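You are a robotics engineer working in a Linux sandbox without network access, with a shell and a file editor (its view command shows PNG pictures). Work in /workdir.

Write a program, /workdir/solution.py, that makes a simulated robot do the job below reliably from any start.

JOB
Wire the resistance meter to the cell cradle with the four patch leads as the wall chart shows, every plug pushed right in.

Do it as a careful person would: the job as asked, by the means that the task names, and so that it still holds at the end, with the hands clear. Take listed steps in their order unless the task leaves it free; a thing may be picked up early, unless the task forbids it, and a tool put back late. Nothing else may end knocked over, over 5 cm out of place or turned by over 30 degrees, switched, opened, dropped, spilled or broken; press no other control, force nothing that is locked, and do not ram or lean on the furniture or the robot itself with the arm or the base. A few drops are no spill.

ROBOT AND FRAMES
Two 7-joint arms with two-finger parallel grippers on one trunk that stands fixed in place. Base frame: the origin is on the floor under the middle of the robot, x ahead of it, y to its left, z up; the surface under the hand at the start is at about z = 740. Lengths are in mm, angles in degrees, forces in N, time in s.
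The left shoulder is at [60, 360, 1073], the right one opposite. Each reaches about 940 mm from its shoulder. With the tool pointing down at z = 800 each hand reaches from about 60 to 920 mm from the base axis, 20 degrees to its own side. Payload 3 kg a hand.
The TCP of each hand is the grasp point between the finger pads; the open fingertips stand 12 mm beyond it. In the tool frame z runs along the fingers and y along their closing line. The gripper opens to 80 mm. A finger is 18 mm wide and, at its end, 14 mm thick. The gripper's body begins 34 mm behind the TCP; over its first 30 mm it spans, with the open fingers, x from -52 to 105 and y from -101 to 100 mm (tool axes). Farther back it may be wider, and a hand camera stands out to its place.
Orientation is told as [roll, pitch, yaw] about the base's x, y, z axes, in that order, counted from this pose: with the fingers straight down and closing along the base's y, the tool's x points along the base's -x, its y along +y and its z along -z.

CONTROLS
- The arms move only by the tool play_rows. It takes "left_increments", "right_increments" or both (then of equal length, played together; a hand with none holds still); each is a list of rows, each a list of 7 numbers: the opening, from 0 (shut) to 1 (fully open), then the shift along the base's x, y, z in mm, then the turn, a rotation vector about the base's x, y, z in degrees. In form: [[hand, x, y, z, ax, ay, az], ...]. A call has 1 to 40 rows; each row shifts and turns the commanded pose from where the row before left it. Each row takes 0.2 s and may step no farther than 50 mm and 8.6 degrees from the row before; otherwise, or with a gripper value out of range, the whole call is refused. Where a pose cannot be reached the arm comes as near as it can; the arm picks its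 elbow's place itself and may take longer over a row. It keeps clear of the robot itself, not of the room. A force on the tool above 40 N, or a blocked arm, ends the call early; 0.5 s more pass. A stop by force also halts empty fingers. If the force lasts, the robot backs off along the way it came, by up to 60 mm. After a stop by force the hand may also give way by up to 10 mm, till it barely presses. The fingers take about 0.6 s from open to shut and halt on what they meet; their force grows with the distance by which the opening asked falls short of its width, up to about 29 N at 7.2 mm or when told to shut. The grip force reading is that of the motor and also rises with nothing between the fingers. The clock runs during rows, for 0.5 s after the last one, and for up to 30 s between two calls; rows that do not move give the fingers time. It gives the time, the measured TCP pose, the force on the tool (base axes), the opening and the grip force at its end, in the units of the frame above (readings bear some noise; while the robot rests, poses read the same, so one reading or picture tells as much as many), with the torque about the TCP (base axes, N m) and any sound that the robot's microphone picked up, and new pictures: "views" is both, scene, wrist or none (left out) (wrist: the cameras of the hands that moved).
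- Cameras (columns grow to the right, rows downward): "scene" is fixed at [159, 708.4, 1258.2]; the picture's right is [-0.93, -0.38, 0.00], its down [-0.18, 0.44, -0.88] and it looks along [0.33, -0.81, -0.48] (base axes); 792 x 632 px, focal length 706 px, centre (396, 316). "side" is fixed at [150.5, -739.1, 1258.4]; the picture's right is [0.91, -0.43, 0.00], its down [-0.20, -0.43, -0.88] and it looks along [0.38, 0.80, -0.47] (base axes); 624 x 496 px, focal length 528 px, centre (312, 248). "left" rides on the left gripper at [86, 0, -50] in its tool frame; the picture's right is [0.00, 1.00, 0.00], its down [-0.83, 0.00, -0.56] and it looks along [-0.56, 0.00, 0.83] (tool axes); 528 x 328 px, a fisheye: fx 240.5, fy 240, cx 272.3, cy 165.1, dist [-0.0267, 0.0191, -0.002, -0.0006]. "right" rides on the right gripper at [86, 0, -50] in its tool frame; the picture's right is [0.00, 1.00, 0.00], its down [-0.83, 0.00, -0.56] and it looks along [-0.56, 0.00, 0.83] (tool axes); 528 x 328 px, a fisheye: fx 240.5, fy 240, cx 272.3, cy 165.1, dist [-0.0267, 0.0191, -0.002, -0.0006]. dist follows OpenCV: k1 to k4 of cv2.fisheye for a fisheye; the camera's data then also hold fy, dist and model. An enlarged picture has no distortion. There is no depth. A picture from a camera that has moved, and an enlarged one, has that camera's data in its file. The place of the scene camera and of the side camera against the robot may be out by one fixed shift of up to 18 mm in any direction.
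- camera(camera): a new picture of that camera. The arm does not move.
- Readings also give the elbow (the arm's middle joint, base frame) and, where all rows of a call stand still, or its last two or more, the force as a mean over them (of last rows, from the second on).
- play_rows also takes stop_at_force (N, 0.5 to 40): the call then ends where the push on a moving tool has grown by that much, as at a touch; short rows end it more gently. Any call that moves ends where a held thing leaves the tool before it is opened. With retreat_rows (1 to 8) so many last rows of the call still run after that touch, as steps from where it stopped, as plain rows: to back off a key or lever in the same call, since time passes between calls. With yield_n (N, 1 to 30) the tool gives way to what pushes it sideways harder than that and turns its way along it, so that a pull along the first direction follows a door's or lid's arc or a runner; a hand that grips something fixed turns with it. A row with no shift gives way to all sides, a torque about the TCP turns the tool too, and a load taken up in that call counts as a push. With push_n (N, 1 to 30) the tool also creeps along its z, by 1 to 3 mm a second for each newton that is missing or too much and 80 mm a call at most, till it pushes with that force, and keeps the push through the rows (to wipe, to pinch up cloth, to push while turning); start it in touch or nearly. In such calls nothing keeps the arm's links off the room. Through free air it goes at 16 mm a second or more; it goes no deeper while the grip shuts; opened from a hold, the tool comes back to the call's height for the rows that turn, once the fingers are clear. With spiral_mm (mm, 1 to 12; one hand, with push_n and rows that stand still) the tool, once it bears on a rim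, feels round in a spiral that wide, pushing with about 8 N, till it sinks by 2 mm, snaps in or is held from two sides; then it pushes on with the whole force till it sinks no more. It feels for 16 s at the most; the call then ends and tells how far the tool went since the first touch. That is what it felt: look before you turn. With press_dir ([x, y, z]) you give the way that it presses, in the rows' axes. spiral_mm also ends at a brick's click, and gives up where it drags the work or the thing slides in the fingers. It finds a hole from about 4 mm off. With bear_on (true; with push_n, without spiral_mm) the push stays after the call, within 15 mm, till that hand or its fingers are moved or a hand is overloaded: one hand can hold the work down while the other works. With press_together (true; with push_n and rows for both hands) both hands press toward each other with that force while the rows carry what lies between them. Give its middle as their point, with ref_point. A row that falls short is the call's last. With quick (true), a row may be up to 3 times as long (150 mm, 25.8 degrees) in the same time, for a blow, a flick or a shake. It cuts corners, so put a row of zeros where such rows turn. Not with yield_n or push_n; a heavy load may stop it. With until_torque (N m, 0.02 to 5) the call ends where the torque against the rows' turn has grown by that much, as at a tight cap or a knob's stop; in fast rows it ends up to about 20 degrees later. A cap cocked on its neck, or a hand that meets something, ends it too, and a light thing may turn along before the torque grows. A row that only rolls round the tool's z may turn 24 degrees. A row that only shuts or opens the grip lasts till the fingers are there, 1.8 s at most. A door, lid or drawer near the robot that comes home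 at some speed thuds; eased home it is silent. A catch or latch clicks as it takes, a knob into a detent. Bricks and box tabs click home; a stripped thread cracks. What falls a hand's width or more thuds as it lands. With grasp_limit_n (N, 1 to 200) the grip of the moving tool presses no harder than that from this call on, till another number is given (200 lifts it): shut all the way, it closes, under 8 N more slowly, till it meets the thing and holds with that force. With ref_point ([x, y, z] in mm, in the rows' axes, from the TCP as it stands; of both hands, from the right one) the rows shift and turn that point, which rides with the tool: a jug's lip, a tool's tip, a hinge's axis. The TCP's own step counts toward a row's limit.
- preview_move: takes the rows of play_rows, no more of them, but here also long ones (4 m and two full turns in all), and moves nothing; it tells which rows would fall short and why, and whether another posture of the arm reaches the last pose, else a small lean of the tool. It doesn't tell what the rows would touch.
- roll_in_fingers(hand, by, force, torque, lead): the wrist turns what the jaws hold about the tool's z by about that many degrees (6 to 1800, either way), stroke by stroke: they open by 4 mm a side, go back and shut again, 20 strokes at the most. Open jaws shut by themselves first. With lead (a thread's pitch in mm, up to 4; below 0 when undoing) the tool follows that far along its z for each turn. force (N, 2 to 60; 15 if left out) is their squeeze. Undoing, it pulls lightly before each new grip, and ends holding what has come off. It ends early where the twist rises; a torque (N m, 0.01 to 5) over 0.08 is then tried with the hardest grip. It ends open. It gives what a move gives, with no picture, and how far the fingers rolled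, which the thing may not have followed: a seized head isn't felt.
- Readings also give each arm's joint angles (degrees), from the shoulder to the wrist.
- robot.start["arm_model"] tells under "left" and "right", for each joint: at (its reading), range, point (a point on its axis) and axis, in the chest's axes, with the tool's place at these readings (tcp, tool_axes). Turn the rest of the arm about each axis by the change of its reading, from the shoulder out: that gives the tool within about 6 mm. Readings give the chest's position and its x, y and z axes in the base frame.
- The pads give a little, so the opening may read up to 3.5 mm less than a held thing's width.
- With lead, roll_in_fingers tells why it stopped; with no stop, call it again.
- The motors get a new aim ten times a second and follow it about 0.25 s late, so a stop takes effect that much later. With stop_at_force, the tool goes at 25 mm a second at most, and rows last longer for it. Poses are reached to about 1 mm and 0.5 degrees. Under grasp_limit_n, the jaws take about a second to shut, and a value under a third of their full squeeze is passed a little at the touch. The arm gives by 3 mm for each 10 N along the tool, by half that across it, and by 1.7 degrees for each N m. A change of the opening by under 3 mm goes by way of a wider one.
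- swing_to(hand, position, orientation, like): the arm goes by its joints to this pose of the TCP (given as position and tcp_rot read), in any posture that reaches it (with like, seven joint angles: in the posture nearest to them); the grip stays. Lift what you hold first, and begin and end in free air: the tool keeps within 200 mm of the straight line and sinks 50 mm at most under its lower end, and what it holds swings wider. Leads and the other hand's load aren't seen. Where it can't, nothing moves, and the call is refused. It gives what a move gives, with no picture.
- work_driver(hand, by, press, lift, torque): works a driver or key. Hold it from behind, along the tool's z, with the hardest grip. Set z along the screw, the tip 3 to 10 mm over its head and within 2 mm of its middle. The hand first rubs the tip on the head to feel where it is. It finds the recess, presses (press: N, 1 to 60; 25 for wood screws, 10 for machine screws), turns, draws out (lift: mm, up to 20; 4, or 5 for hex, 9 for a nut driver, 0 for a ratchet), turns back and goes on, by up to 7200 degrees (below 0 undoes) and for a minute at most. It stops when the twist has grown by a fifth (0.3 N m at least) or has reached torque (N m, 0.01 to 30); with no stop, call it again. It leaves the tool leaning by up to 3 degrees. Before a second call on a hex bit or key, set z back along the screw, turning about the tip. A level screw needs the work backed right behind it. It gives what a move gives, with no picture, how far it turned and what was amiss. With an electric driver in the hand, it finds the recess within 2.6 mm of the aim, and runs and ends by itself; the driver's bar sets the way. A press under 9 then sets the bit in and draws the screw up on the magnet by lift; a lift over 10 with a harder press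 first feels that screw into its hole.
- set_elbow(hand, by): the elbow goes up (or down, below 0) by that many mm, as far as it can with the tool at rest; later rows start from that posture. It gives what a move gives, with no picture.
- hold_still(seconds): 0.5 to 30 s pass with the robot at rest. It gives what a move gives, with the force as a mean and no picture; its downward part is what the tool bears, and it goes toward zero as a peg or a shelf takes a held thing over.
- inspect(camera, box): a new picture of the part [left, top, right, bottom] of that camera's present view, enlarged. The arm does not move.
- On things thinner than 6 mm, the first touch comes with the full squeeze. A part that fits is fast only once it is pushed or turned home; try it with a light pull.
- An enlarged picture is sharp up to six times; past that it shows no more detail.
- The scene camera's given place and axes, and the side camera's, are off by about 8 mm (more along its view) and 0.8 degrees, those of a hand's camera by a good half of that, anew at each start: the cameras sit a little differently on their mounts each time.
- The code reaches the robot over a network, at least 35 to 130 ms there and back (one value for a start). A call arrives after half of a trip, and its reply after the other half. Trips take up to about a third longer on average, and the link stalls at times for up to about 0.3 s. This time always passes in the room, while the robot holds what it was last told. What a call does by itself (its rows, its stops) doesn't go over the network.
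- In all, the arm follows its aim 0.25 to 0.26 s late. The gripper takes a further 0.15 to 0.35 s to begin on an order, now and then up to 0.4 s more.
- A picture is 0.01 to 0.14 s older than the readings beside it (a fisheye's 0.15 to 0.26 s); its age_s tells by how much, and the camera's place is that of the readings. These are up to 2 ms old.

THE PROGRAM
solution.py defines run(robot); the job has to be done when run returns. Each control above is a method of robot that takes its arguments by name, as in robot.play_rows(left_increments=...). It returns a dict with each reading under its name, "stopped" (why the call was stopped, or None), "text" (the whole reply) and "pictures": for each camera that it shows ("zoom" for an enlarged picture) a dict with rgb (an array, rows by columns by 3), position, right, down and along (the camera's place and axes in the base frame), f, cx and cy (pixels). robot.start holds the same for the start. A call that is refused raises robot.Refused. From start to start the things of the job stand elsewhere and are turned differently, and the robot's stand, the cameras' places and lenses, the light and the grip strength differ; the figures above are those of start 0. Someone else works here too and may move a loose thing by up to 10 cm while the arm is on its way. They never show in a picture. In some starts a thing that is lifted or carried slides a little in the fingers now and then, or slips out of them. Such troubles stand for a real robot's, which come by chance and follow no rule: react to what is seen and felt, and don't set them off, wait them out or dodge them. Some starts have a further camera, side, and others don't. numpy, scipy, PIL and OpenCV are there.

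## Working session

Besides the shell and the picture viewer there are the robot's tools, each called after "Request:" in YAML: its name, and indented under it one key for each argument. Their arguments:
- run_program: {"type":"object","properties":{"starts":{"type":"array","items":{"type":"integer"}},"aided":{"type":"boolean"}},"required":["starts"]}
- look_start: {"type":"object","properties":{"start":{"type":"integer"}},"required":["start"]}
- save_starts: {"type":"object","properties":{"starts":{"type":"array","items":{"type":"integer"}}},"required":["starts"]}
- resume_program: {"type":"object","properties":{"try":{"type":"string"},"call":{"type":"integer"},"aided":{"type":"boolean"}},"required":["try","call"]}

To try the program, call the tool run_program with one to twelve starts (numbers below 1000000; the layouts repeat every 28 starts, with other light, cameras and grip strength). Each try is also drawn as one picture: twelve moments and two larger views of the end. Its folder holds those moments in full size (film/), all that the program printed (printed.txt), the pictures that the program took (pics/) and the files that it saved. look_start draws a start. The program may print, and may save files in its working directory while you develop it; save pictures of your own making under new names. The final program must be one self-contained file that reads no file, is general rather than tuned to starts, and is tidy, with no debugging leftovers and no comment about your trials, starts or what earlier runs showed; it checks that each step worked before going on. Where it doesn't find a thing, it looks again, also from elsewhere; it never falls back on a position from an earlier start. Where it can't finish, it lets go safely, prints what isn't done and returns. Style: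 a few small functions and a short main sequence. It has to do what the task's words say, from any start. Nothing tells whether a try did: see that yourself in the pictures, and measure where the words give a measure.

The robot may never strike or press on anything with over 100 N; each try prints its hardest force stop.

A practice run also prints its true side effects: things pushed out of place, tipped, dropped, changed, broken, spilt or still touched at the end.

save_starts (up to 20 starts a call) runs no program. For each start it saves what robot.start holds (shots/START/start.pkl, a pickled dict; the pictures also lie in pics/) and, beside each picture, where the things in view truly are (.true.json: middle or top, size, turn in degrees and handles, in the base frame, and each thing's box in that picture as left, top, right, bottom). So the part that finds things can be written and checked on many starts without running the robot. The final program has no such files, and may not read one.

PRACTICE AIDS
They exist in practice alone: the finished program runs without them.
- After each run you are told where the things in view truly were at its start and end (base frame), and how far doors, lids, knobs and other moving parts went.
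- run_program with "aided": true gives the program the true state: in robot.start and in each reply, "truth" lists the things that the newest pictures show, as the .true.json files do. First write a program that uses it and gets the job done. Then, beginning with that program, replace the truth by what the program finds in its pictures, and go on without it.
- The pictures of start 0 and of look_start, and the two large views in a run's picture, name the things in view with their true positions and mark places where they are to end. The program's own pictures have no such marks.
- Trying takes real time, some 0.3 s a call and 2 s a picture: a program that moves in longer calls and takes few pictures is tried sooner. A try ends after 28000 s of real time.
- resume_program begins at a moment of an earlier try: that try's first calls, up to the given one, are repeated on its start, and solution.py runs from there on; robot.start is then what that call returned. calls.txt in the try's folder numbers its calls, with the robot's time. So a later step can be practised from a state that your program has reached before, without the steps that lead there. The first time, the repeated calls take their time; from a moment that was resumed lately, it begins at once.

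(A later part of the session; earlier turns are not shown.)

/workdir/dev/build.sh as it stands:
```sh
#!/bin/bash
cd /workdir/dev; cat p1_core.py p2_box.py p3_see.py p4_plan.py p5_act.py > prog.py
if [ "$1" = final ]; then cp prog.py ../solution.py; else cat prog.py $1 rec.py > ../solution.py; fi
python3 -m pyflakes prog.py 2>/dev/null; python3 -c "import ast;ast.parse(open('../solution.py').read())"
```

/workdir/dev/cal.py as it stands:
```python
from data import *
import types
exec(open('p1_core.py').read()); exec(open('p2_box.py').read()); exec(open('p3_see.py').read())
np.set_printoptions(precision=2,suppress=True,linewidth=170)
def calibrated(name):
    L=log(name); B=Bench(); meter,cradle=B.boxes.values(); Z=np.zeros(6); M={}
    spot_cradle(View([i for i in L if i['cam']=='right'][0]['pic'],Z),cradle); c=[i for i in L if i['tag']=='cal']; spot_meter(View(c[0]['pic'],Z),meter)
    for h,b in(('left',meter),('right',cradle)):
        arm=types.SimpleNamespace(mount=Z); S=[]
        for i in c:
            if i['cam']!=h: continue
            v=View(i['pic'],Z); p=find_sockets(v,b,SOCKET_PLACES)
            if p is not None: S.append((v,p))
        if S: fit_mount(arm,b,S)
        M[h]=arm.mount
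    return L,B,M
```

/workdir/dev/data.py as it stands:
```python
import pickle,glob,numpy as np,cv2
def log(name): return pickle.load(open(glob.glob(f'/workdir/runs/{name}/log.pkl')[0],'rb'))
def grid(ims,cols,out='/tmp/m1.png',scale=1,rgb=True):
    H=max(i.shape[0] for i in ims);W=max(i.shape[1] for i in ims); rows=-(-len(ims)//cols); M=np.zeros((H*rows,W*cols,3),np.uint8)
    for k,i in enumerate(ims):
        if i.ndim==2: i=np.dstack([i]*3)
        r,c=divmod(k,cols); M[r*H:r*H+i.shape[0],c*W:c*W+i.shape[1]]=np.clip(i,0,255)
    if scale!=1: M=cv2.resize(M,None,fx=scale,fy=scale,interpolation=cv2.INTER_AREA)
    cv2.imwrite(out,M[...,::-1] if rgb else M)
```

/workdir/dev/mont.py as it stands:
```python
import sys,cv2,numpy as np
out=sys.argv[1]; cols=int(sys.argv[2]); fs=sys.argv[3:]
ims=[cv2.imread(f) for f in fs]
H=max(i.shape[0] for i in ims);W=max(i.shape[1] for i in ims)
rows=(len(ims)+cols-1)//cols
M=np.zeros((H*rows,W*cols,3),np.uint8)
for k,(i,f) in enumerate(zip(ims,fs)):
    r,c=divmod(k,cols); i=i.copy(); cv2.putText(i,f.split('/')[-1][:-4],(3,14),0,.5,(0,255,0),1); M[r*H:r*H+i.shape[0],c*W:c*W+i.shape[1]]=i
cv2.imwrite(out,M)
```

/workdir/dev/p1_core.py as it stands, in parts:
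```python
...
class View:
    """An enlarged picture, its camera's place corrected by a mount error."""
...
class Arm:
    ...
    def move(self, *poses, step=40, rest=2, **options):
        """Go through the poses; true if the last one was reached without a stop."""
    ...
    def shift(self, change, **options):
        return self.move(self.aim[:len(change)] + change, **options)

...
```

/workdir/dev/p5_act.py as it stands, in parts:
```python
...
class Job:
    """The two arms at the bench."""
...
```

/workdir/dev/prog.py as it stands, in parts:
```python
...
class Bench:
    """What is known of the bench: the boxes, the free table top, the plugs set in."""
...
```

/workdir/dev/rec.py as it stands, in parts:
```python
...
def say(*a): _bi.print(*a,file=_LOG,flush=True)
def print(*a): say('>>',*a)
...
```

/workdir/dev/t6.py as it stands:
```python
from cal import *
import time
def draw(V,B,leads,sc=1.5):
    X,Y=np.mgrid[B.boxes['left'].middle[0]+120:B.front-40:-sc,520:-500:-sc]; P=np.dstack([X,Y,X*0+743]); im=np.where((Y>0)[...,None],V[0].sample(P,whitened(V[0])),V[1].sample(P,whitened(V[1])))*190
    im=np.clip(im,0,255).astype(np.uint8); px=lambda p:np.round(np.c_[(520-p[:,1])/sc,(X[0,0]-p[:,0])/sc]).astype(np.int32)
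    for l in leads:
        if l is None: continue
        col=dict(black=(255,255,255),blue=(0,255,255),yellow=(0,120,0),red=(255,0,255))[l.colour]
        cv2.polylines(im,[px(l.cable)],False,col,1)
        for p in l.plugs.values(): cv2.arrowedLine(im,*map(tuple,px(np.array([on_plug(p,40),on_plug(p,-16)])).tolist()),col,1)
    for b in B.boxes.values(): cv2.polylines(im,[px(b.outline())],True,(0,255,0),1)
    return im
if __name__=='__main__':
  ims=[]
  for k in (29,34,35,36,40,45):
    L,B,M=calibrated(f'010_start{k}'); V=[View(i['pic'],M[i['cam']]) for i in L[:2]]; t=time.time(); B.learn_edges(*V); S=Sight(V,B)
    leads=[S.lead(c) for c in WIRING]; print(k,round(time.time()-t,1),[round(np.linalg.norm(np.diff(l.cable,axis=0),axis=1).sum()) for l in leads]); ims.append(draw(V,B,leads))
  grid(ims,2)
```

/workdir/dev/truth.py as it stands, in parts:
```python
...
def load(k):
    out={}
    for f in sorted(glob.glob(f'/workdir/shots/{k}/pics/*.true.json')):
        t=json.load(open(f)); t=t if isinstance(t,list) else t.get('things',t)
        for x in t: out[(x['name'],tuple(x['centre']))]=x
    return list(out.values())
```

View /tmp/m1.png

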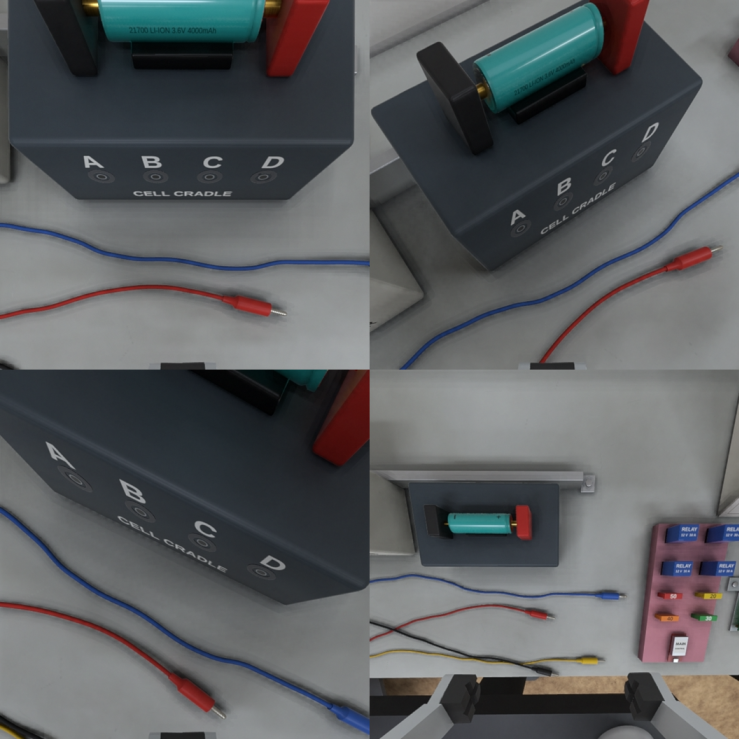

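```bash
cd /workdir/runs; sed -n 36,46p 011_start2/calls.txt | cut -c1-400; cd ../dev; python3 - <<'E'
from data import *
L=log('011_start0')
i=[i for i in L if i['st'].startswith('held_plug')][0]
for t in i['truth']: print(str(t)[:400])
E
grep -n "12 N\|slide" -r /workdir/dev/e*.py | head; cat e5.py e6.py | head -60
```

```text
36 58.7 s inspect
37 62.5 s play_rows
38 63.6 s play_rows
39 65.9 s play_rows
40 67.3 s play_rows
41 68.8 s play_rows
42 70.2 s play_rows
43 72.1 s play_rows
44 72.2 s inspect
45 74.6 s play_rows
46 74.7 s inspect
{'name': 'red patch lead', 'centre': [389.0, 21.0, 742.0], 'corners': [[348.0, 249.0, 746.0], [429.0, -207.0, 746.0], [429.0, -207.0, 746.0], [348.0, 249.0, 746.0]], 'top_z': 746.0}
{'name': 'red banana plug', 'centre': [343.0, 276.0, 746.0], 'size': [12.0, 12.0, 54.0], 'yaw': 10.0, 'tilt': 90, 'foot_top_z': [738.0, 753.0]}
{'name': 'red banana plug', 'centre': [433.0, -234.0, 746.0], 'size': [12.0, 12.0, 54.0], 'yaw': 10.0, 'tilt': 90, 'foot_top_z': [738.0, 753.0]}
{'name': 'yellow patch lead', 'centre': [340.0, -73.0, 742.0], 'corners': [[326.0, 158.0, 746.0], [349.0, -305.0, 746.0], [349.0, -305.0, 746.0], [326.0, 158.0, 746.0]], 'top_z': 746.0}
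{'name': 'yellow banana plug', 'centre': [325.0, 185.0, 746.0], 'size': [12.0, 12.0, 54.0], 'yaw': 3.0, 'tilt': 90, 'foot_top_z': [738.0, 753.0]}
{'name': 'yellow banana plug', 'centre': [351.0, -332.0, 746.0], 'size': [12.0, 12.0, 54.0], 'yaw': 3.0, 'tilt': 90, 'foot_top_z': [738.0, 753.0]}
{'name': 'blue patch lead', 'centre': [366.0, 42.0, 752.0], 'corners': [[367.0, 271.0, 746.0], [378.0, -153.0, 778.0], [406.0, -162.0, 783.0], [367.0, 271.0, 746.0]], 'top_z': 783.0}
{'name': 'blue banana plug', 'centre': [374.0, 297.0, 746.0], 'size': [12.0, 12.0, 54.0], 'yaw': -14.0, 'tilt': 90, 'foot_top_z': [739.0, 753.0]}
{'name': 'blue banana plug', 'centre': [433.0, -161.0, 784.0], 'size': [12.0, 12.0, 54.0], 'yaw': -97.0, 'tilt': 92, 'foot_top_z': [776.0, 792.0]}
{'name': 'black patch lead', 'centre': [458.0, -55.0, 742.0], 'corners': [[444.0, -284.0, 746.0], [444.0, -284.0, 746.0], [460.0, 174.0, 746.0], [460.0, 174.0, 746.0]], 'top_z': 746.0}
{'name': 'black banana plug', 'centre': [458.0, 201.0, 746.0], 'size': [12.0, 12.0, 54.0], 'yaw': 3.0, 'tilt': 90, 'foot_top_z': [739.0, 753.0]}
{'name': 'black banana plug', 'centre': [440.0, -311.0, 746.0], 'size': [12.0, 12.0, 54.0], 'yaw': -7.0, 'tilt': 90, 'foot_top_z': [738.0, 753.0]}
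{'name': 'cell cradle', 'centre': [585.0, -180.0, 795.0], 'size': [184.0, 100.0, 110.0], 'yaw': -90.0, 'tilt': 0, 'foot_top_z': [740.0, 850.0]}
{'name': 'resistance meter', 'centre': [585.0, 70.0, 797.0], 'size': [184.0, 100.0, 115.0], 'yaw': -90.0, 'tilt': 0, 'foot_top_z': [740.0, 855.0]}
{'name': 'orange blade fuse', 'centre': [433.0, -443.0, 765.0], 'size': [29.0, 9.0, 34.0], 'yaw': -90.0, 'tilt': 0, 'foot_top_z': [747.0, 782.0]}
{'name': 'red blade fuse', 'centre': [470.0, -443.0, 765.0], 'size': [29.0, 9.0, 34.0], 'yaw': -90.0, 'tilt': 0, 'foot_top_z': [747.0, 782.0]}
def run(robot):
    b=Bot(robot)
    Z=[[0,0,0,0,0,0,0]]
    def rep(tag,h='right'):
        l=b.last
        print(tag,l[h+'_position'],l[h+'_tcp_rot'],l.get(h+'_mean force'),l[h+'_wrist_force'],l[h+'_torque'],l['stopped'],[x for x in l['text'].split('\n') if 'heard' in x])
    T=robot.start['truth']
    cr=thing(T,'cell cradle')[0]; c=np.array(cr['centre']); print(cr)
    b.move('left',[450,350,1100])
    b.move('right',[420,c[1],1000]); 
    b.cam('right')
    R=ori(0,-45,0)
    b.move('right',[c[0]-90,c[1],860],R,g=0)
    b.move('right',[c[0]-90,c[1],825],R); b.play('right',Z*3); rep('view')
    b.cam('right'); b.zoom('right',[122,60,422,260]);b.zoom('right',[122,100,242,220]);b.zoom('right',[302,100,422,220])
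    b.move('right',[c[0]-110,c[1],900],ori(0,-10,0))
    b.move('right',[c[0]-110,c[1],900],ori(0,-0,90))
    R=Rz(180)@Ry(34)@R0
    b.move('right',[c[0]-110,c[1],860],R); rep('')
    b.move('right',[c[0]-75,c[1],795],R); b.play('right',Z*3); rep('')
    for i in range(14):
        b.play('right',[[0,1,0,0,0,0,0]]*2+Z*3); rep('push')
        if b.last['right_mean force'][0]<-20: break
    b.move('right',[c[0]-110,c[1],860],R); rep('')
    b.cam('scene')
    b.save()
def run(robot):
    b=Bot(robot); h='right'
    def Z(n): return [[b.grip[h],0,0,0,0,0,0]]*n
    def rep(tag):
        l=b.last
        print(tag,l[h+'_position'],l.get(h+'_mean force'),l[h+'_finger_gap'],(l['stopped'] or '')[:30],[x for x in l['text'].split('\n') if 'heard' in x])
    T=robot.start['truth']
    pl=min(thing(T,'blue banana plug'),key=lambda p:p['centre'][1]); c=np.array(pl['centre']); a=pl['yaw']-90
    u=np.array([np.cos(np.radians(a)),np.sin(np.radians(a)),0])
    R=Rz(a+180)@Ry(34)@R0
    g=c-u*8; g[2]=756.2
    b.move('left',[450,350,1100])
    b.move(h,[c[0],c[1],950],Rz(a+180)@R0,g=.3)
    b.move(h,g+[0,0,40],R); b.play(h,b.rows(h,g+[0,0,4],R,step=10)+Z(2),stop_at_force=8); rep('')
    b.play(h,b.rows(h,g-[0,0,4],R,step=1),stop_at_force=3); rep('touch')
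    b.play(h,[[.3,0,0,1,0,0,0]]); b.grip[h]=0; b.play(h,Z(2)); rep('grip')
    b.play(h,[[0,0,0,6,0,0,0]]+Z(2)); 
    for i in range(24):
        b.play(h,[[0,-5,0,0,0,0,0]]*2+Z(3),stop_at_force=10); rep('pull')
        if i%6==5 or b.last['stopped']: b.cam('scene'); b.cam(h)
        if b.last['stopped']: break
    b.save()
```

```bash
cd /workdir/dev; ls -l --time-style=full-iso ../runs/011_start0/{log.txt,solution.py,pics/000_left.png} ../runs/011_start2/log.txt | cut -c30-; cat > u1.py <<'E'
from cal import *
import sys
L=log(sys.argv[1])
for i in L:
    if i['st'].startswith('held_plug'):
        h=i['cam']; p=np.array(i['last'][h+'_position']); r=i['last'][h+'_tcp_rot']
        T=[t for t in i['truth'] if 'plug' in t['name']]
        t=min(T,key=lambda t:np.linalg.norm(np.array(t['centre'])-p))
        print(i['n'],h,p,r,t['name'],np.array(t['centre'])-p,t['yaw'],t['tilt'],t['foot_top_z'])
print(i['state'])
ims=[i['pic']['rgb'] for i in L if i['st'].startswith('held_plug')]
grid(ims,4,scale=.6)
E
python3 u1.py 011_start0
```

```text
76 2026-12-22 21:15:10.586989436 +0000 ../runs/011_start0/log.txt
70 1970-01-01 00:00:00.000000000 +0000 ../runs/011_start0/pics/000_left.png
61 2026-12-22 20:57:12.862870249 +0000 ../runs/011_start0/solution.py
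96 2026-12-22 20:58:12.587035154 +0000 ../runs/011_start2/log.txt
75 right [ 424.2 -161.5  793.9] [0.0, 33.8, -179.1] blue banana plug [ 8.8  0.5 -9.9] -97.0 92 [776.0, 792.0]
164 right [ 424.3 -200.2  795.8] [-0.1, 33.9, -179.6] yellow banana plug [ 8.7  0.2 -8.8] 94.0 91 [779.0, 795.0]
240 left [424.9  86.9 795.2] [-0.4, 34.2, -179.7] yellow banana plug [ 8.1  0.1 -9.2] -91.0 89 [777.0, 795.0]
290 left [426.   86.2 795.2] [-0.7, 34.1, 179.9] yellow banana plug [ 7.  -0.2 -9.2] -93.0 88 [776.0, 795.0]
348 right [ 423.7 -198.2  795.6] [0.4, 34.0, -179.2] yellow banana plug [ 8.3 -0.8 -9.6] -80.0 87 [777.0, 795.0]
453 left [428.7  51.4 796.4] [-0.6, 34.7, -179.8] blue banana plug [  8.3   0.6 -10.4] -88.0 90 [778.0, 793.0]
524 right [ 424.2 -163.1  796.4] [-0.1, 33.9, -179.3] blue banana plug [  7.8   0.1 -10.4] -88.0 90 [778.0, 795.0]
{'mounts': {'left': array([-4.17,  2.75, -2.27,  0.35,  0.16, -0.39]), 'right': array([ 2.34, -0.77,  0.61, -0.02,  0.25, -1.08])}, 'boxes': {'left': (array([535.88,  69.26, 785.  ]), np.float64(0.10189493770808851)), 'right': (array([ 534.56, -179.11,  785.  ]), np.float64(0.7925374513105695))}, 'edges': (np.float64(302.0), np.float64(478.0), np.float64(-413.8371984809962)), 'plugged': {('right', 'blue'), ('right', 'yellow'), ('left', 'blue'), ('left', 'yellow')}}
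```

View /tmp/m1.png

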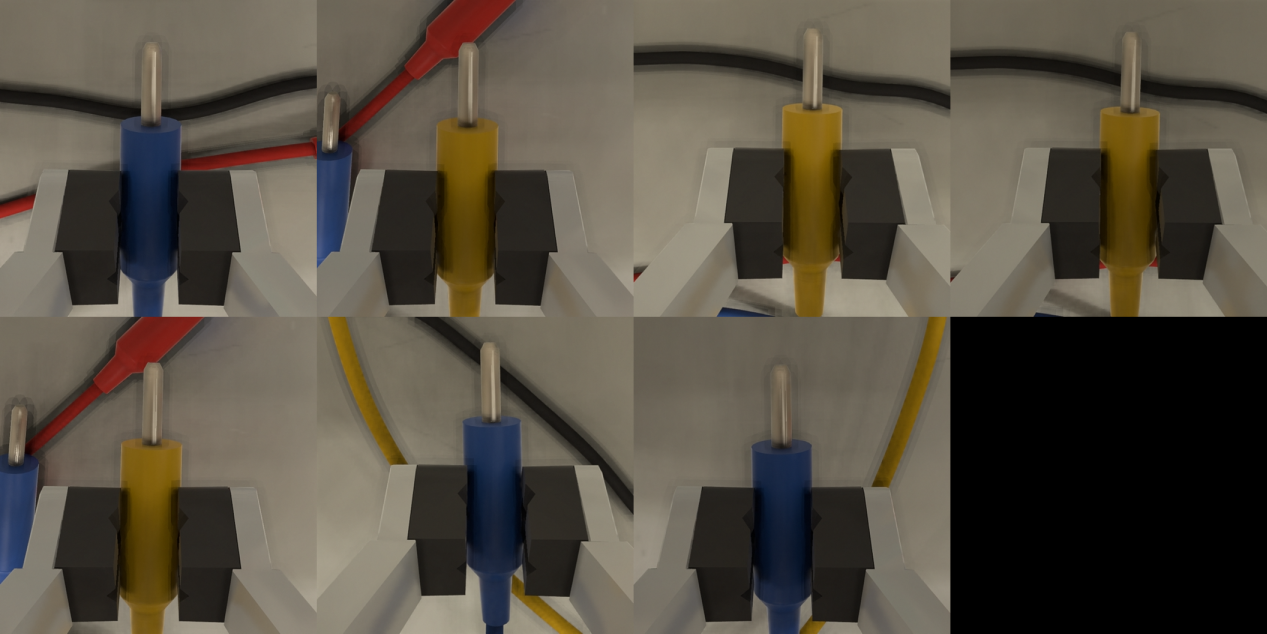

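```bash
cd /workdir/runs; f(){ sed -n "/== #$1 /,/== #$2 /p" 011_start0/log.txt | cut -c1-150 | sed 's/q\[[^]]*\]//; s/STOP.*/STOP/' ; }; f 226 268 | grep -v settle | tail -16; f 334 360 | tail -18; f 381 410
```

```text
#238 t415 l [424.9,86.9,795.2] h0 l34 F[0,0,0] g10.7  travel<plug_in  
#239 pic left plug_in
#240 pic left held_plug<plug_in
>> yellow [ 0.8 -1.2 -0.6 -0.5 -3.3] 0.31
#245 t422 l [501.6,88.0,793.3] h1 l37 F[0,0,-2] g10.7  plug_in  STOP
#246 t423 l [492.5,87.3,794.3] h1 l38 F[0,-1,0] g10.7  plug_in  
#251 t430 l [499.5,87.7,797.2] h0 l37 F[0,0,0] g10.7  plug_in  STOP
#252 t430 l [491.7,88.7,798.2] h0 l38 F[0,0,1] g10.7  plug_in  
#257 t437 l [500.6,87.7,791.2] h1 l38 F[-1,0,1] g10.7  plug_in  STOP
#258 t438 l [492.4,88.2,790.7] h1 l38 F[-1,0,0] g10.7  plug_in  
#261 t442 l [499.5,91.0,793.6] h0 l38 F[-1,1,1] g10.7  plug_in  STOP
#262 t443 l [492.0,91.5,793.6] h0 l38 F[0,-1,0] g10.7  plug_in  
#267 t449 l [500.3,86.8,794.2] h1 l38 F[-1,0,0] g10.7  plug_in  STOP
#268 t450 l [491.5,85.4,794.8] h1 l38 F[-1,0,0] g10.7  plug_in  
>> the yellow plug does not enter its socket
== #268 let_go
#346 t570 r [423.7,-198.2,795.6] h1 l34 F[0,0,0] g10.9  travel<plug_in  
#347 pic right plug_in
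#348 pic right held_plug<plug_in
>> yellow [-3.1 -1.9 -2.7 -0.4  2.5] 0.17
#349 t572 r [498.4,-196.3,799.8] h1 l32 F[0,0,0] g10.8  settle<plug_in  
#350 t573 r [499.1,-195.9,797.3] h1 l32 F[0,0,0] g10.8  settle<plug_in  
#351 t574 r [498.9,-195.9,798.2] h1 l32 F[0,0,0] g10.8  settle<plug_in  
#352 t576 r [499.6,-196.9,798.2] h1 l32 F[0,-1,0] g10.8  settle<plug_in  
#353 t577 r [506.2,-197.7,797.5] h1 l32 F[0,0,0] g10.8  plug_in  STOP
#354 t580 r [510.0,-197.8,797.1] h1 l31 F[-1,-1,1] g10.8  plug_in  STOP
>> right yellow short 9.1 False (0, 0)
#355 t582 r [510.0,-197.8,797.1] h1 l32 F[0,0,0] g21.0  grip<plug_in  
#356 t583 r [484.2,-198.1,837.9] h1 l32 F[0,0,0] g21.0  plug_in  
#357 t586 l [405.3,198.6,1002.3] h0 l20 F[0,0,0] g79.7  overview<survey  
#358 t590 r [405.2,-200.5,997.3] h1 l20 F[0,0,0] g80.0  overview<survey  
#359 pic left overview<survey
#360 pic right overview<survey
== #360 shift_plug hold(right,[406, -64, 753, -95, 15],s=129) [377, -60, 917, -90, 15]..[377, -25, 753, -90, 15]
== #381 shift_plug hold(left,[344, 275, 755, 100, 15],s=527) [377, -30, 1260, 90, 15]..[377, 391, 755, 90, 15]
#382 t633 r [467.9,-467.3,930.3] h-60 l20 F[0,0,0] g79.9  travel<make_way<shift_plug  
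#383 t638 l [347.1,275.2,805.9] h99 l16 F[0,0,0] g21.2  travel<take<shift_plug  
#384 t639 l [345.8,276.3,780.4] h99 l16 F[0,0,-1] g21.2  close_on<take<shift_plug  
#385 t640 l [346.0,275.9,769.4] h99 l16 F[0,0,0] g21.2  close_on<take<shift_plug  
#386 t641 l [345.9,275.9,769.4] h99 l16 F[0,0,0] g21.2  settle<close_on<take  
#387 t642 l [344.2,274.4,768.6] h99 l16 F[0,0,0] g21.2  settle<close_on<take  
#388 t644 l [343.0,275.0,768.7] h99 l16 F[0,0,0] g21.2  settle<close_on<take  
#389 t645 l [344.7,275.5,768.8] h99 l16 F[0,0,0] g21.2  settle<close_on<take  
#390 t647 l [344.8,274.7,754.3] h99 l16 F[0,0,0] g21.2  close_on<take<shift_plug  
#391 t648 l [344.8,274.7,754.3] h99 l16 F[0,0,0] g10.6  grip<close_on<take  
#392 t649 l [344.4,274.8,788.2] h99 l16 F[0,0,-1] g10.6  shift_plug  
#393 t658 l [380.9,-30.6,1260.4] h90 l16 F[0,0,0] g10.6  travel<shift_plug  
#394 t666 l [380.9,353.6,856.4] h90 l15 F[0,0,0] g10.6  shift_plug  
#395 t668 l [381.2,391.5,769.9] h90 l15 F[0,0,0] g10.5  put_down<shift_plug  
#396 t670 l [381.1,391.0,757.7] h90 l15 F[0,0,0] g10.5  put_down<shift_plug  
#397 t671 l [381.0,390.9,757.7] h90 l15 F[0,0,0] g20.6  grip<put_down<shift_plug  
#398 t673 l [381.5,389.7,802.4] h90 l15 F[0,0,0] g20.5  put_down<shift_plug ['heard: thud, thud'] 
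#399 t677 l [406.7,199.4,1000.8] h-0 l20 F[0,0,0] g79.5  overview<survey ['heard: thud'] 
#400 t680 r [403.7,-200.6,999.0] h-0 l20 F[0,0,0] g79.9  overview<survey  
#401 pic left overview<survey
#402 pic right overview<survey
#403 t684 l [423.1,289.8,1030.6] h20 l24 F[0,0,0] g79.5  overview<survey  
#404 t686 r [418.7,-290.6,1031.5] h-20 l24 F[0,0,0] g79.9  overview<survey  
#405 pic left overview<survey
#406 pic right overview<survey
#407 t690 l [434.0,149.0,1060.4] h0 l26 F[0,-1,0] g79.5  overview<survey  
#408 t692 r [429.3,-149.9,1058.9] h-0 l26 F[0,1,0] g79.9  overview<survey  
#409 pic left overview<survey
#410 pic right overview<survey
== #410 shift_plug hold(right,[338, -161, 753, -8, 15],s=88) [331, -31, 876, -30, 15]..[331, -31, 753, -30, 15]
```

```bash
cd /workdir/dev; cat > sv.py <<'E'
# top views of all surveys of a run: sv.py run [first last]
from t6 import *
import sys
def bench_of(st):
    B=Bench()
    for h,(m,hd) in st['boxes'].items(): B.boxes[h].middle,B.boxes[h].heading=m,hd
    B.front,B.left,B.right=st['edges']; B.plugged=set(st['plugged']); return B
def surveys(name):
    L=log(name); S=[i for i in L if i['st'].startswith('overview<survey')]
    for a,b in zip(S[::2],S[1::2]):
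        st=b['state']; yield b['n'],[View(i['pic'],st['mounts'][i['cam']]) for i in(a,b)],bench_of(st),b
if __name__=='__main__':
    ims=[]; lo,hi=(int(sys.argv[2]),int(sys.argv[3])) if len(sys.argv)>2 else (0,1e9)
    for n,V,B,_ in surveys(sys.argv[1]):
        if lo<=n<=hi:
            im=draw(V,B,[],2.4); cv2.putText(im,str(n),(3,14),0,.5,(0,255,0),1); ims.append(im)
    grid(ims,3)
E
python3 sv.py 011_start0 0 545
```

```text
(no output)
```

View /tmp/m1.png

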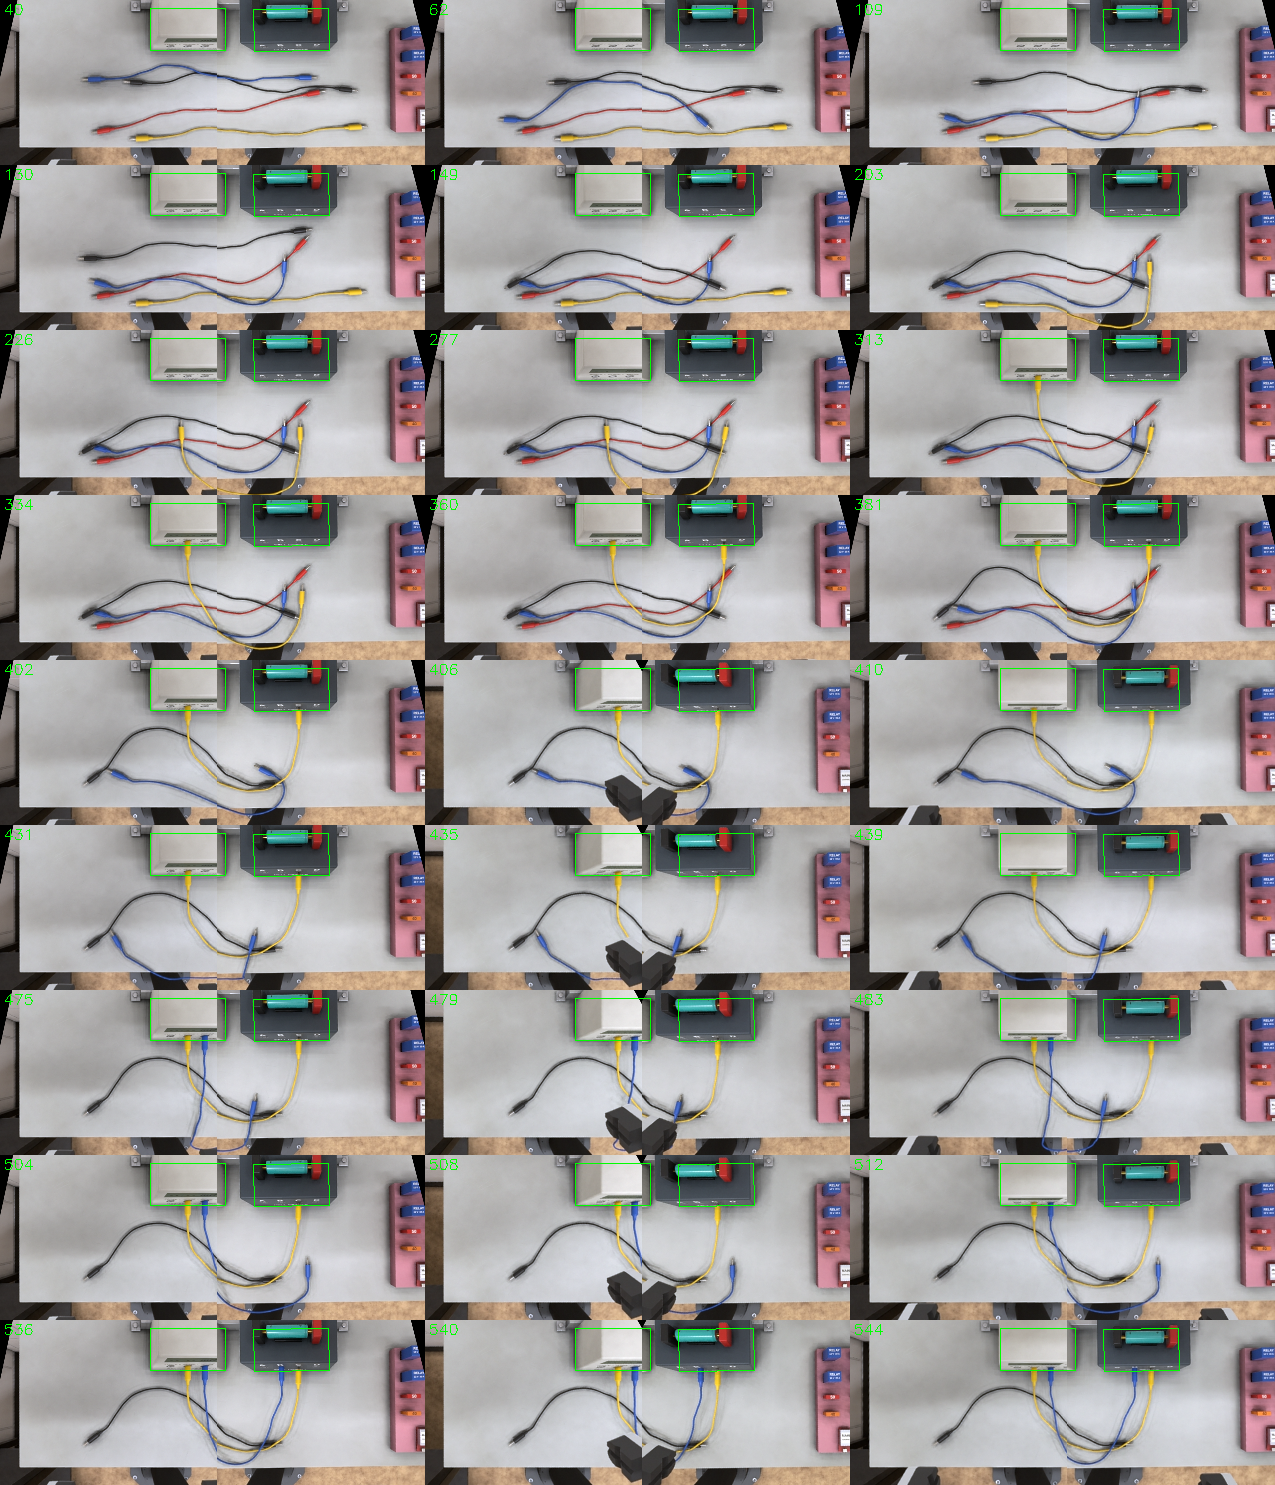

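```bash
cd /workdir/dev; cat > x1.py <<'E'

def run(robot):
    job=Job(robot); robot.job=job; arm=job.arms['right']; arm.opening=0
    for i in range(16):
        arm.shift([2,0,0],rest=3); r=arm.reply
        say(r['right_position'],r.get('right_mean force'),r['right_torque'],r['stopped'])
        if r['stopped'] or r['right_mean force'][0]<-30: break
    robot.camera(camera='scene'); robot.camera(camera='right')
E
./build.sh x1.py; cat truth.py; python3 - <<'E'
from truth import *
import numpy as np
for k in range(20):
    T=load(k)
    if k==0: print(type(T), list(T)[:3])
    break
E
```

```text
import json,glob,numpy as np
def load(k):
    out={}
    for f in sorted(glob.glob(f'/workdir/shots/{k}/pics/*.true.json')):
        t=json.load(open(f)); t=t if isinstance(t,list) else t.get('things',t)
        for x in t: out[(x['name'],tuple(x['centre']))]=x
    return list(out.values())
<class 'list'> [{'name': 'red patch lead', 'centre': [390.0, 22.0, 742.0], 'corners': [[348.0, 249.0, 746.0], [429.0, -207.0, 746.0], [429.0, -207.0, 746.0], [348.0, 249.0, 746.0]], 'top_z': 746.0, 'box': [199, 241, 334, 361]}, {'name': 'red banana plug', 'centre': [343.0, 276.0, 746.0], 'size': [12.0, 12.0, 54.0], 'yaw': 10.0, 'tilt': 90, 'foot_top_z': [738.0, 753.0], 'box': [189, 232, 201, 243]}, {'name': 'red banana plug', 'centre': [433.0, -234.0, 746.0], 'size': [12.0, 12.0, 54.0], 'yaw': 10.0, 'tilt': 90, 'foot_top_z': [738.0, 753.0], 'box': [332, 359, 359, 384]}]
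```

Request:
resume_program:
  try: "011_start2"
  call: 38

```text
start 2: the program ran to its end; ended at 73 s after 9 calls; force stops 1, the hardest at 40 N; side effects: kw cradle is still touched; picture: runs/012_start2/film.png
truly, at the start (base frame, mm): red patch lead middle [354.0, 74.0, 742.0]; red banana plug middle [304.0, 327.0, 746.0], turned -1.0 degrees; red banana plug middle [380.0, -178.0, 746.0], turned -14.0 degrees; yellow patch lead middle [294.0, -15.0, 742.0]; yellow banana plug middle [296.0, 243.0, 746.0], turned 0.0 degrees; yellow banana plug middle [289.0, -275.0, 746.0], turned -1.0 degrees; blue patch lead middle [431.0, -47.0, 742.0]; blue banana plug middle [443.0, 212.0, 746.0], turned -3.0 degrees; blue banana plug middle [415.0, -306.0, 746.0], turned -3.0 degrees; black patch lead middle [335.0, 63.0, 744.0]; black banana plug middle [378.0, 316.0, 746.0], turned -5.0 degrees; black banana plug middle [265.0, -186.0, 746.0], turned 163.0 degrees; cell cradle middle [516.0, -117.0, 795.0], turned -90.0 degrees; resistance meter middle [535.0, 120.0, 797.0], turned -90.0 degrees; blue relay middle [513.0, -393.0, 773.0], turned -90.0 degrees; blue relay middle [463.0, -393.0, 773.0], turned -90.0 degrees
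truly, at the end (base frame, mm): red patch lead middle [354.0, 74.0, 742.0]; red banana plug middle [304.0, 327.0, 746.0], turned -1.0 degrees; red banana plug middle [380.0, -178.0, 746.0], turned -14.0 degrees; yellow patch lead middle [294.0, -15.0, 742.0]; yellow banana plug middle [296.0, 243.0, 746.0], turned 0.0 degrees; yellow banana plug middle [289.0, -275.0, 746.0], turned -1.0 degrees; blue patch lead middle [431.0, -47.0, 742.0]; blue banana plug middle [443.0, 212.0, 746.0], turned -3.0 degrees; blue banana plug middle [415.0, -306.0, 746.0], turned -3.0 degrees; black patch lead middle [335.0, 63.0, 744.0]; black banana plug middle [378.0, 316.0, 746.0], turned -5.0 degrees; black banana plug middle [265.0, -186.0, 746.0], turned 163.0 degrees; cell cradle middle [518.0, -117.0, 795.0], turned -90.0 degrees; resistance meter middle [535.0, 120.0, 797.0], turned -90.0 degrees; blue relay middle [463.0, -393.0, 773.0], turned -90.0 degrees; red blade fuse middle [420.0, -393.0, 765.0], turned -90.0 degrees
```

```bash
cd /workdir/runs; grep -v '^#' 012_start2/log.txt; ls 012_start2/pics | tail -6; python3 ../dev/mont.py /tmp/m1.png 2 $(ls 012_start2/pics/*_scene.png | tail -1) $(ls 012_start2/pics/*_right.png | tail -1)
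```

```text
[444.6, -117.7, 772.6] [-0.09, -0.04, 0.16] [-0.02, -0.02, 0.02] None
[446.6, -117.8, 772.7] [0.05, 0.15, -0.11] [0.03, 0.01, 0.02] None
[448.8, -117.1, 772.1] [0.01, 0.37, -0.06] [0.0, 0.02, -0.02] None
[451.5, -117.4, 771.4] [-0.35, 0.34, 0.24] [-0.01, 0.0, 0.01] None
[451.5, -117.3, 771.4] [-4.32, -0.42, 0.52] [0.0, 0.02, -0.03] None
[451.5, -117.3, 771.5] [-9.33, -0.95, 1.55] [-0.01, -0.02, -0.06] None
[452.9, -116.9, 771.5] [-12.16, -2.54, 0.29] [-0.02, 0.03, -0.02] stopped in row 3 (right hand): the force on the tool passed its limit at 40 N (the readings are from after the stop); the commanded pose is now the measured one
058_scene.json
058_scene.png
059_right.json
059_right.png
```

View /tmp/m1.png

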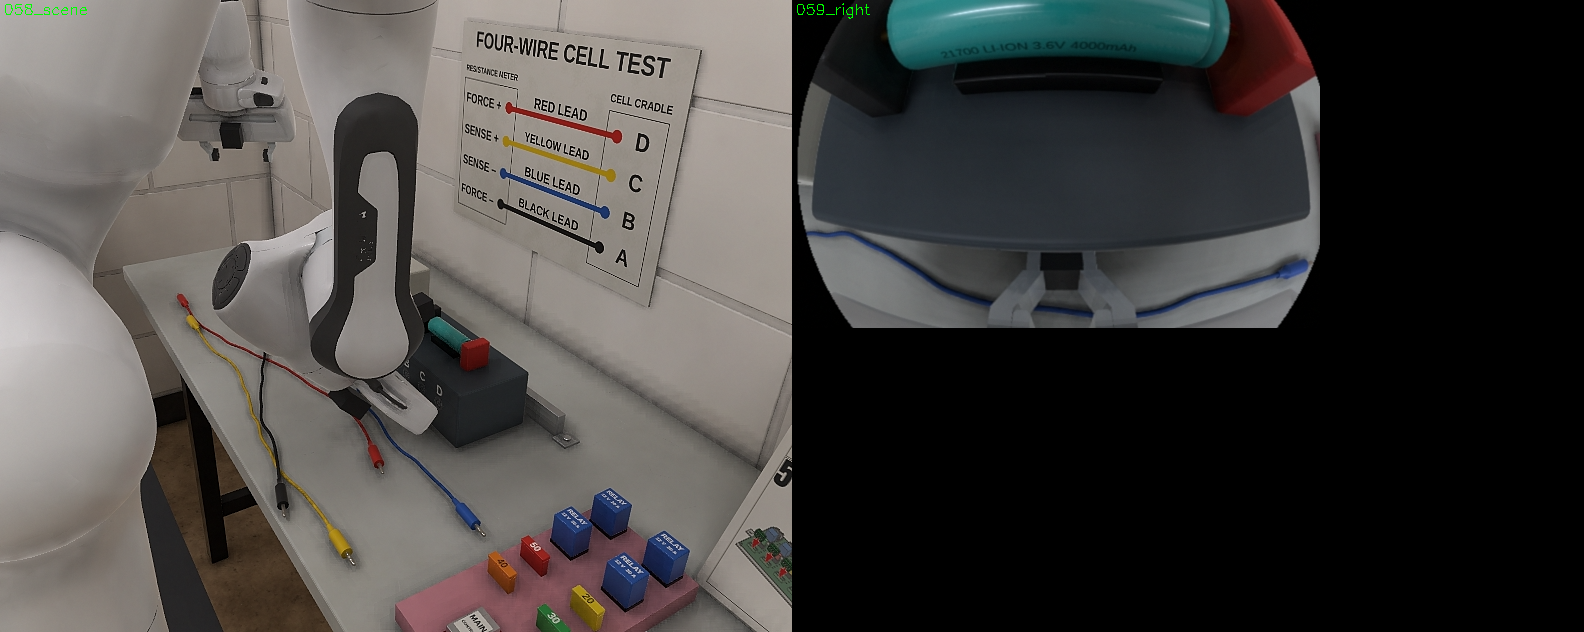

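```bash
cd /workdir/runs; grep -l "^push" */printed.txt; for f in $(grep -l "^push" */printed.txt); do echo $f; grep "^push" $f | cut -c1-200 | head -16; done; cd ../dev; python3 - <<'E'
from truth import *
for k in range(20):
    T=load(k); m=[t for t in T if t['name']=='resistance meter'][0]['centre']; c=[t for t in T if t['name']=='cell cradle'][0]
    s=f"{k:2d} cr({c['centre'][0]-m[0]:.0f},{c['centre'][1]-m[1]+250:.0f},{c['yaw']+90:.0f}) "
    for col in('blue','black','red','yellow'):
        P=sorted([t for t in T if t['name']==col+' banana plug'],key=lambda t:-t['centre'][1])
        s+=f"| {col[:3]} "+' '.join(f"({m[0]-50-p['centre'][0]:.0f},{p['centre'][1]-m[1]-(90 if p['centre'][1]>0 else -340):.0f})" for p in P)
    print(s)
E
```

```text
007_start14/printed.txt
007_start17/printed.txt
007_start14/printed.txt
push [434.9, -172.3, 797.7] [-0.1, 34.0, 179.8] [0.17, 0.14, -0.16] [0.0, 0.4, 0.6] [-0.02, -0.01, 0.03] None []
push [436.5, -173.5, 797.8] [-0.1, 34.0, 179.9] [0.17, 0.0, -0.01] [-0.7, -0.1, 0.2] [-0.01, -0.02, 0.0] None []
push [438.6, -173.0, 796.8] [-0.1, 34.0, 179.8] [0.18, 0.19, 0.35] [-0.1, 0.6, -0.5] [0.01, 0.06, 0.01] None []
push [440.9, -173.4, 796.8] [-0.1, 34.0, 179.8] [-0.06, -0.06, 0.25] [0.1, 0.1, 0.0] [-0.02, 0.02, 0.02] None []
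push [442.3, -173.1, 796.8] [-0.1, 34.0, 179.8] [0.26, 0.23, -0.23] [0.1, -0.2, 0.9] [0.01, 0.0, 0.0] None []
push [443.8, -173.2, 796.9] [-0.1, 33.9, -180.0] [-2.26, 1.34, -0.14] [-2.1, 0.9, -0.2] [0.02, 0.02, 0.04] None []
push [443.9, -173.3, 797.0] [-0.1, 33.8, -179.7] [-8.39, 1.99, 0.14] [-8.3, 1.7, -0.2] [0.03, 0.05, 0.14] None []
push [445.2, -173.0, 797.3] [0.0, 33.6, -179.7] [-10.38, 1.4, -0.96] [-10.2, 1.1, -1.5] [0.01, 0.08, 0.11] None []
push [446.6, -173.0, 797.8] [0.0, 33.7, -179.7] [-12.38, 1.4, 0.7] [-11.7, 1.4, -0.6] [0.04, 0.07, 0.11] None []
push [449.0, -173.5, 797.0] [0.0, 33.7, -179.8] [-12.29, 0.25, 0.95] [-12.5, -1.0, -0.6] [0.03, 0.08, 0.09] None []
push [450.4, -173.5, 796.6] [0.1, 33.6, -179.9] [-12.54, -0.26, 0.18] [-12.7, 0.3, -0.9] [-0.02, 0.05, 0.01] None []
push [452.0, -173.7, 796.9] [0.1, 33.6, -179.9] [-11.77, -0.12, -0.15] [-11.0, -0.1, -0.8] [-0.01, 0.05, -0.02] None []
push [453.8, -173.9, 796.8] [0.1, 33.6, -179.9] [-11.54, -0.38, -0.16] [-11.8, -0.1, 0.2] [-0.03, 0.07, 0.0] None []
push [456.2, -173.7, 797.5] [0.1, 33.6, -179.9] [-11.23, 0.24, 0.07] [-10.8, 0.5, 0.1] [-0.01, 0.06, 0.01] None []
007_start17/printed.txt
push [420.8, -127.2, 794.5] [0.1, 34.0, 179.8] [0.36, -0.01, -0.07] [0.2, 0.4, 0.5] [-0.02, 0.0, 0.0] None []
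push [422.1, -127.3, 794.3] [0.1, 34.0, 179.8] [-0.37, 0.06, 0.34] [-0.8, -0.2, -0.1] [0.02, 0.0, 0.03] None []
push [423.9, -127.6, 795.0] [0.1, 34.0, 179.8] [0.13, 0.24, 0.25] [-0.4, -0.5, 0.2] [-0.01, 0.02, 0.01] None []
push [425.7, -127.6, 795.3] [0.1, 34.0, 179.8] [-0.08, 0.06, 0.04] [-0.3, 0.0, -0.7] [-0.02, 0.03, 0.01] None []
push [428.4, -127.6, 795.1] [0.1, 34.0, 179.8] [-0.11, 0.33, -0.04] [-0.7, -0.5, -1.1] [0.04, -0.01, -0.02] None []
push [428.7, -127.5, 795.2] [0.1, 33.8, 179.9] [-4.9, -1.22, 0.83] [-5.0, -0.6, 0.6] [-0.01, 0.04, 0.02] None []
push [428.9, -127.4, 795.2] [0.0, 33.7, 179.9] [-7.57, -0.51, 0.44] [-6.9, 0.0, 0.9] [-0.01, 0.01, 0.02] None []
push [430.1, -127.0, 795.0] [0.0, 33.6, 179.9] [-9.18, -0.22, 0.68] [-10.1, -0.8, 0.2] [0.0, 0.06, 0.04] None []
push [430.2, -126.9, 795.0] [0.0, 33.5, 179.9] [-12.27, -1.35, 1.59] [-13.1, -1.5, 1.3] [0.0, 0.08, 0.03] None []
push [433.8, -126.1, 795.0] [0.0, 33.6, 180.0] [-9.45, 0.35, 0.2] [-9.4, 0.5, 0.4] [-0.03, 0.03, 0.01] None []
push [433.9, -126.2, 794.7] [0.0, 33.5, -180.0] [-12.82, 0.27, 0.23] [-14.0, 0.5, 0.0] [0.02, 0.07, 0.05] None []
push [437.2, -126.0, 795.4] [0.0, 33.5, 180.0] [-17.08, -0.08, -0.39] [-11.7, -1.9, 3.2] [-0.09, 0.29, -0.15] None []
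push [437.7, -126.0, 794.7] [0.0, 33.4, 180.0] [-14.9, -0.67, 0.71] [-15.1, -0.4, 0.4] [0.0, 0.06, -0.05] None []
push [441.0, -126.0, 794.7] [0.0, 33.5, -180.0] [-10.94, 0.12, 1.24] [-11.4, -0.2, 1.7] [0.05, 0.06, 0.03] None []
 0 cr(0,0,0) | blu (69,138) (65,54)| bla (77,39) (95,-41)| red (192,116) (102,36)| yel (210,25) (184,-62)
 1 cr(0,0,0) | blu (24,0) (40,-87)| bla (192,14) (136,-71)| red (89,111) (9,33)| yel (206,99) (194,11)
 2 cr(-19,13,0) | blu (42,2) (70,-86)| bla (107,106) (220,34)| red (181,117) (105,42)| yel (189,33) (196,-55)
 3 cr(0,0,0) | blu (42,37) (55,-28)| bla (142,30) (139,-58)| red (105,13) (22,-64)| yel (59,110) (82,29)
 4 cr(0,0,0) | blu (71,80) (75,-3)| bla (19,142) (135,69)| red (97,8) (86,-78)| yel (189,73) (168,-15)
 5 cr(0,0,0) | blu (187,73) (73,-2)| bla (76,10) (58,-77)| red (15,115) (32,27)| yel (104,146) (202,76)
 6 cr(0,0,0) | blu (-54,144) (35,63)| bla (150,39) (164,-46)| red (87,27) (86,-61)| yel (101,114) (172,37)
 7 cr(0,0,0) | blu (31,158) (29,84)| bla (43,8) (29,-72)| red (-14,123) (105,51)| yel (79,153) (164,72)
 8 cr(-33,12,9) | blu (52,22) (-11,-61)| bla (143,10) (133,-77)| red (69,118) (105,31)| yel (202,104) (210,16)
 9 cr(0,0,0) | blu (30,111) (28,23)| bla (146,21) (31,-55)| red (83,46) (96,-36)| yel (187,61) (164,-26)
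10 cr(-1,-6,0) | blu (36,69) (49,-19)| bla (149,129) (114,42)| red (100,124) (81,36)| yel (194,111) (173,24)Traceback (most recent call last):
  File "<stdin>", line 3, in <module>
IndexError: list index out of range
```

```bash
cd /workdir/dev; cat > x1.py <<'E'

def run(robot):
    job=Job(robot); robot.job=job; arm=job.arms['right']; arm.opening=0
    def rep(t):
        r=arm.reply; say(t,r['right_position'],r.get('right_mean force'),r['right_torque'],(r['stopped'] or '')[:90])
    arm.move([440,-117,795,0,34]); arm.move([449,-117,795,0,34])
    for i in range(4): arm.shift([3,0,0],step=.75,rest=2); rep('l34 z795')
    arm.shift([-15,0,0]); arm.move([445,-117,770,0,34]); arm.move([455,-117,770,0,34])
    for i in range(4): arm.shift([3,0,0],step=.75,rest=2); rep('l34 z770')
    arm.shift([-15,0,0]); arm.move([450,-117,790,0,55]);arm.move([458,-117,790,0,55])
    for i in range(5): arm.shift([3,0,0],step=.75,rest=2); rep('l55 z790')
    arm.shift([-25,0,0])
    robot.camera(camera='right')
E
./build.sh x1.py; python3 - <<'E'
from truth import *
for k in range(11,20):
    T=load(k); m=[t for t in T if t['name']=='resistance meter'][0]['centre']; c=([t for t in T if t['name']=='cell cradle']+[dict(centre=[0,0],yaw=0)])[0]
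    s=f"{k:2d} cr({c['centre'][0]-m[0]:.0f},{c['centre'][1]-m[1]+250:.0f},{c['yaw']+90:.0f}) "
    for col in('blue','black','red','yellow'):
        P=sorted([t for t in T if t['name']==col+' banana plug'],key=lambda t:-t['centre'][1])
        s+=f"| {col[:3]} "+' '.join(f"({m[0]-50-p['centre'][0]:.0f},{p['centre'][1]-m[1]-(90 if p['centre'][1]>0 else -340):.0f})" for p in P)
    print(s)
E
```

```text
Traceback (most recent call last):
  File "<stdin>", line 3, in <module>
IndexError: list index out of range
```

Request:
resume_program:
  try: "011_start2"
  call: 38

```text
start 2: the program ran to its end; ended at 95 s after 23 calls; force stops 3, the hardest at 40 N; side effects: none; picture: runs/013_start2/film.png
truly, at the start (base frame, mm): red patch lead middle [354.0, 74.0, 742.0]; red banana plug middle [304.0, 327.0, 746.0], turned -1.0 degrees; red banana plug middle [380.0, -178.0, 746.0], turned -14.0 degrees; yellow patch lead middle [294.0, -15.0, 742.0]; yellow banana plug middle [296.0, 243.0, 746.0], turned 0.0 degrees; yellow banana plug middle [289.0, -275.0, 746.0], turned -1.0 degrees; blue patch lead middle [431.0, -47.0, 742.0]; blue banana plug middle [443.0, 212.0, 746.0], turned -3.0 degrees; blue banana plug middle [415.0, -306.0, 746.0], turned -3.0 degrees; black patch lead middle [335.0, 63.0, 744.0]; black banana plug middle [378.0, 316.0, 746.0], turned -5.0 degrees; black banana plug middle [265.0, -186.0, 746.0], turned 163.0 degrees; cell cradle middle [516.0, -117.0, 795.0], turned -90.0 degrees; resistance meter middle [535.0, 120.0, 797.0], turned -90.0 degrees; blue relay middle [513.0, -393.0, 773.0], turned -90.0 degrees; blue relay middle [463.0, -393.0, 773.0], turned -90.0 degrees
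truly, at the end (base frame, mm): red patch lead middle [354.0, 74.0, 742.0]; red banana plug middle [304.0, 327.0, 746.0], turned -1.0 degrees; red banana plug middle [380.0, -178.0, 746.0], turned -14.0 degrees; yellow patch lead middle [294.0, -15.0, 742.0]; yellow banana plug middle [296.0, 243.0, 746.0], turned 0.0 degrees; yellow banana plug middle [289.0, -275.0, 746.0], turned -1.0 degrees; blue patch lead middle [431.0, -47.0, 742.0]; blue banana plug middle [443.0, 212.0, 746.0], turned -3.0 degrees; blue banana plug middle [415.0, -306.0, 746.0], turned -3.0 degrees; black patch lead middle [335.0, 63.0, 744.0]; black banana plug middle [378.0, 316.0, 746.0], turned -5.0 degrees; black banana plug middle [265.0, -186.0, 746.0], turned 163.0 degrees; cell cradle middle [524.0, -116.0, 795.0], turned -91.0 degrees; resistance meter middle [535.0, 120.0, 797.0], turned -90.0 degrees; red blade fuse middle [420.0, -393.0, 765.0], turned -90.0 degrees; blue relay middle [463.0, -393.0, 773.0], turned -90.0 degrees
```

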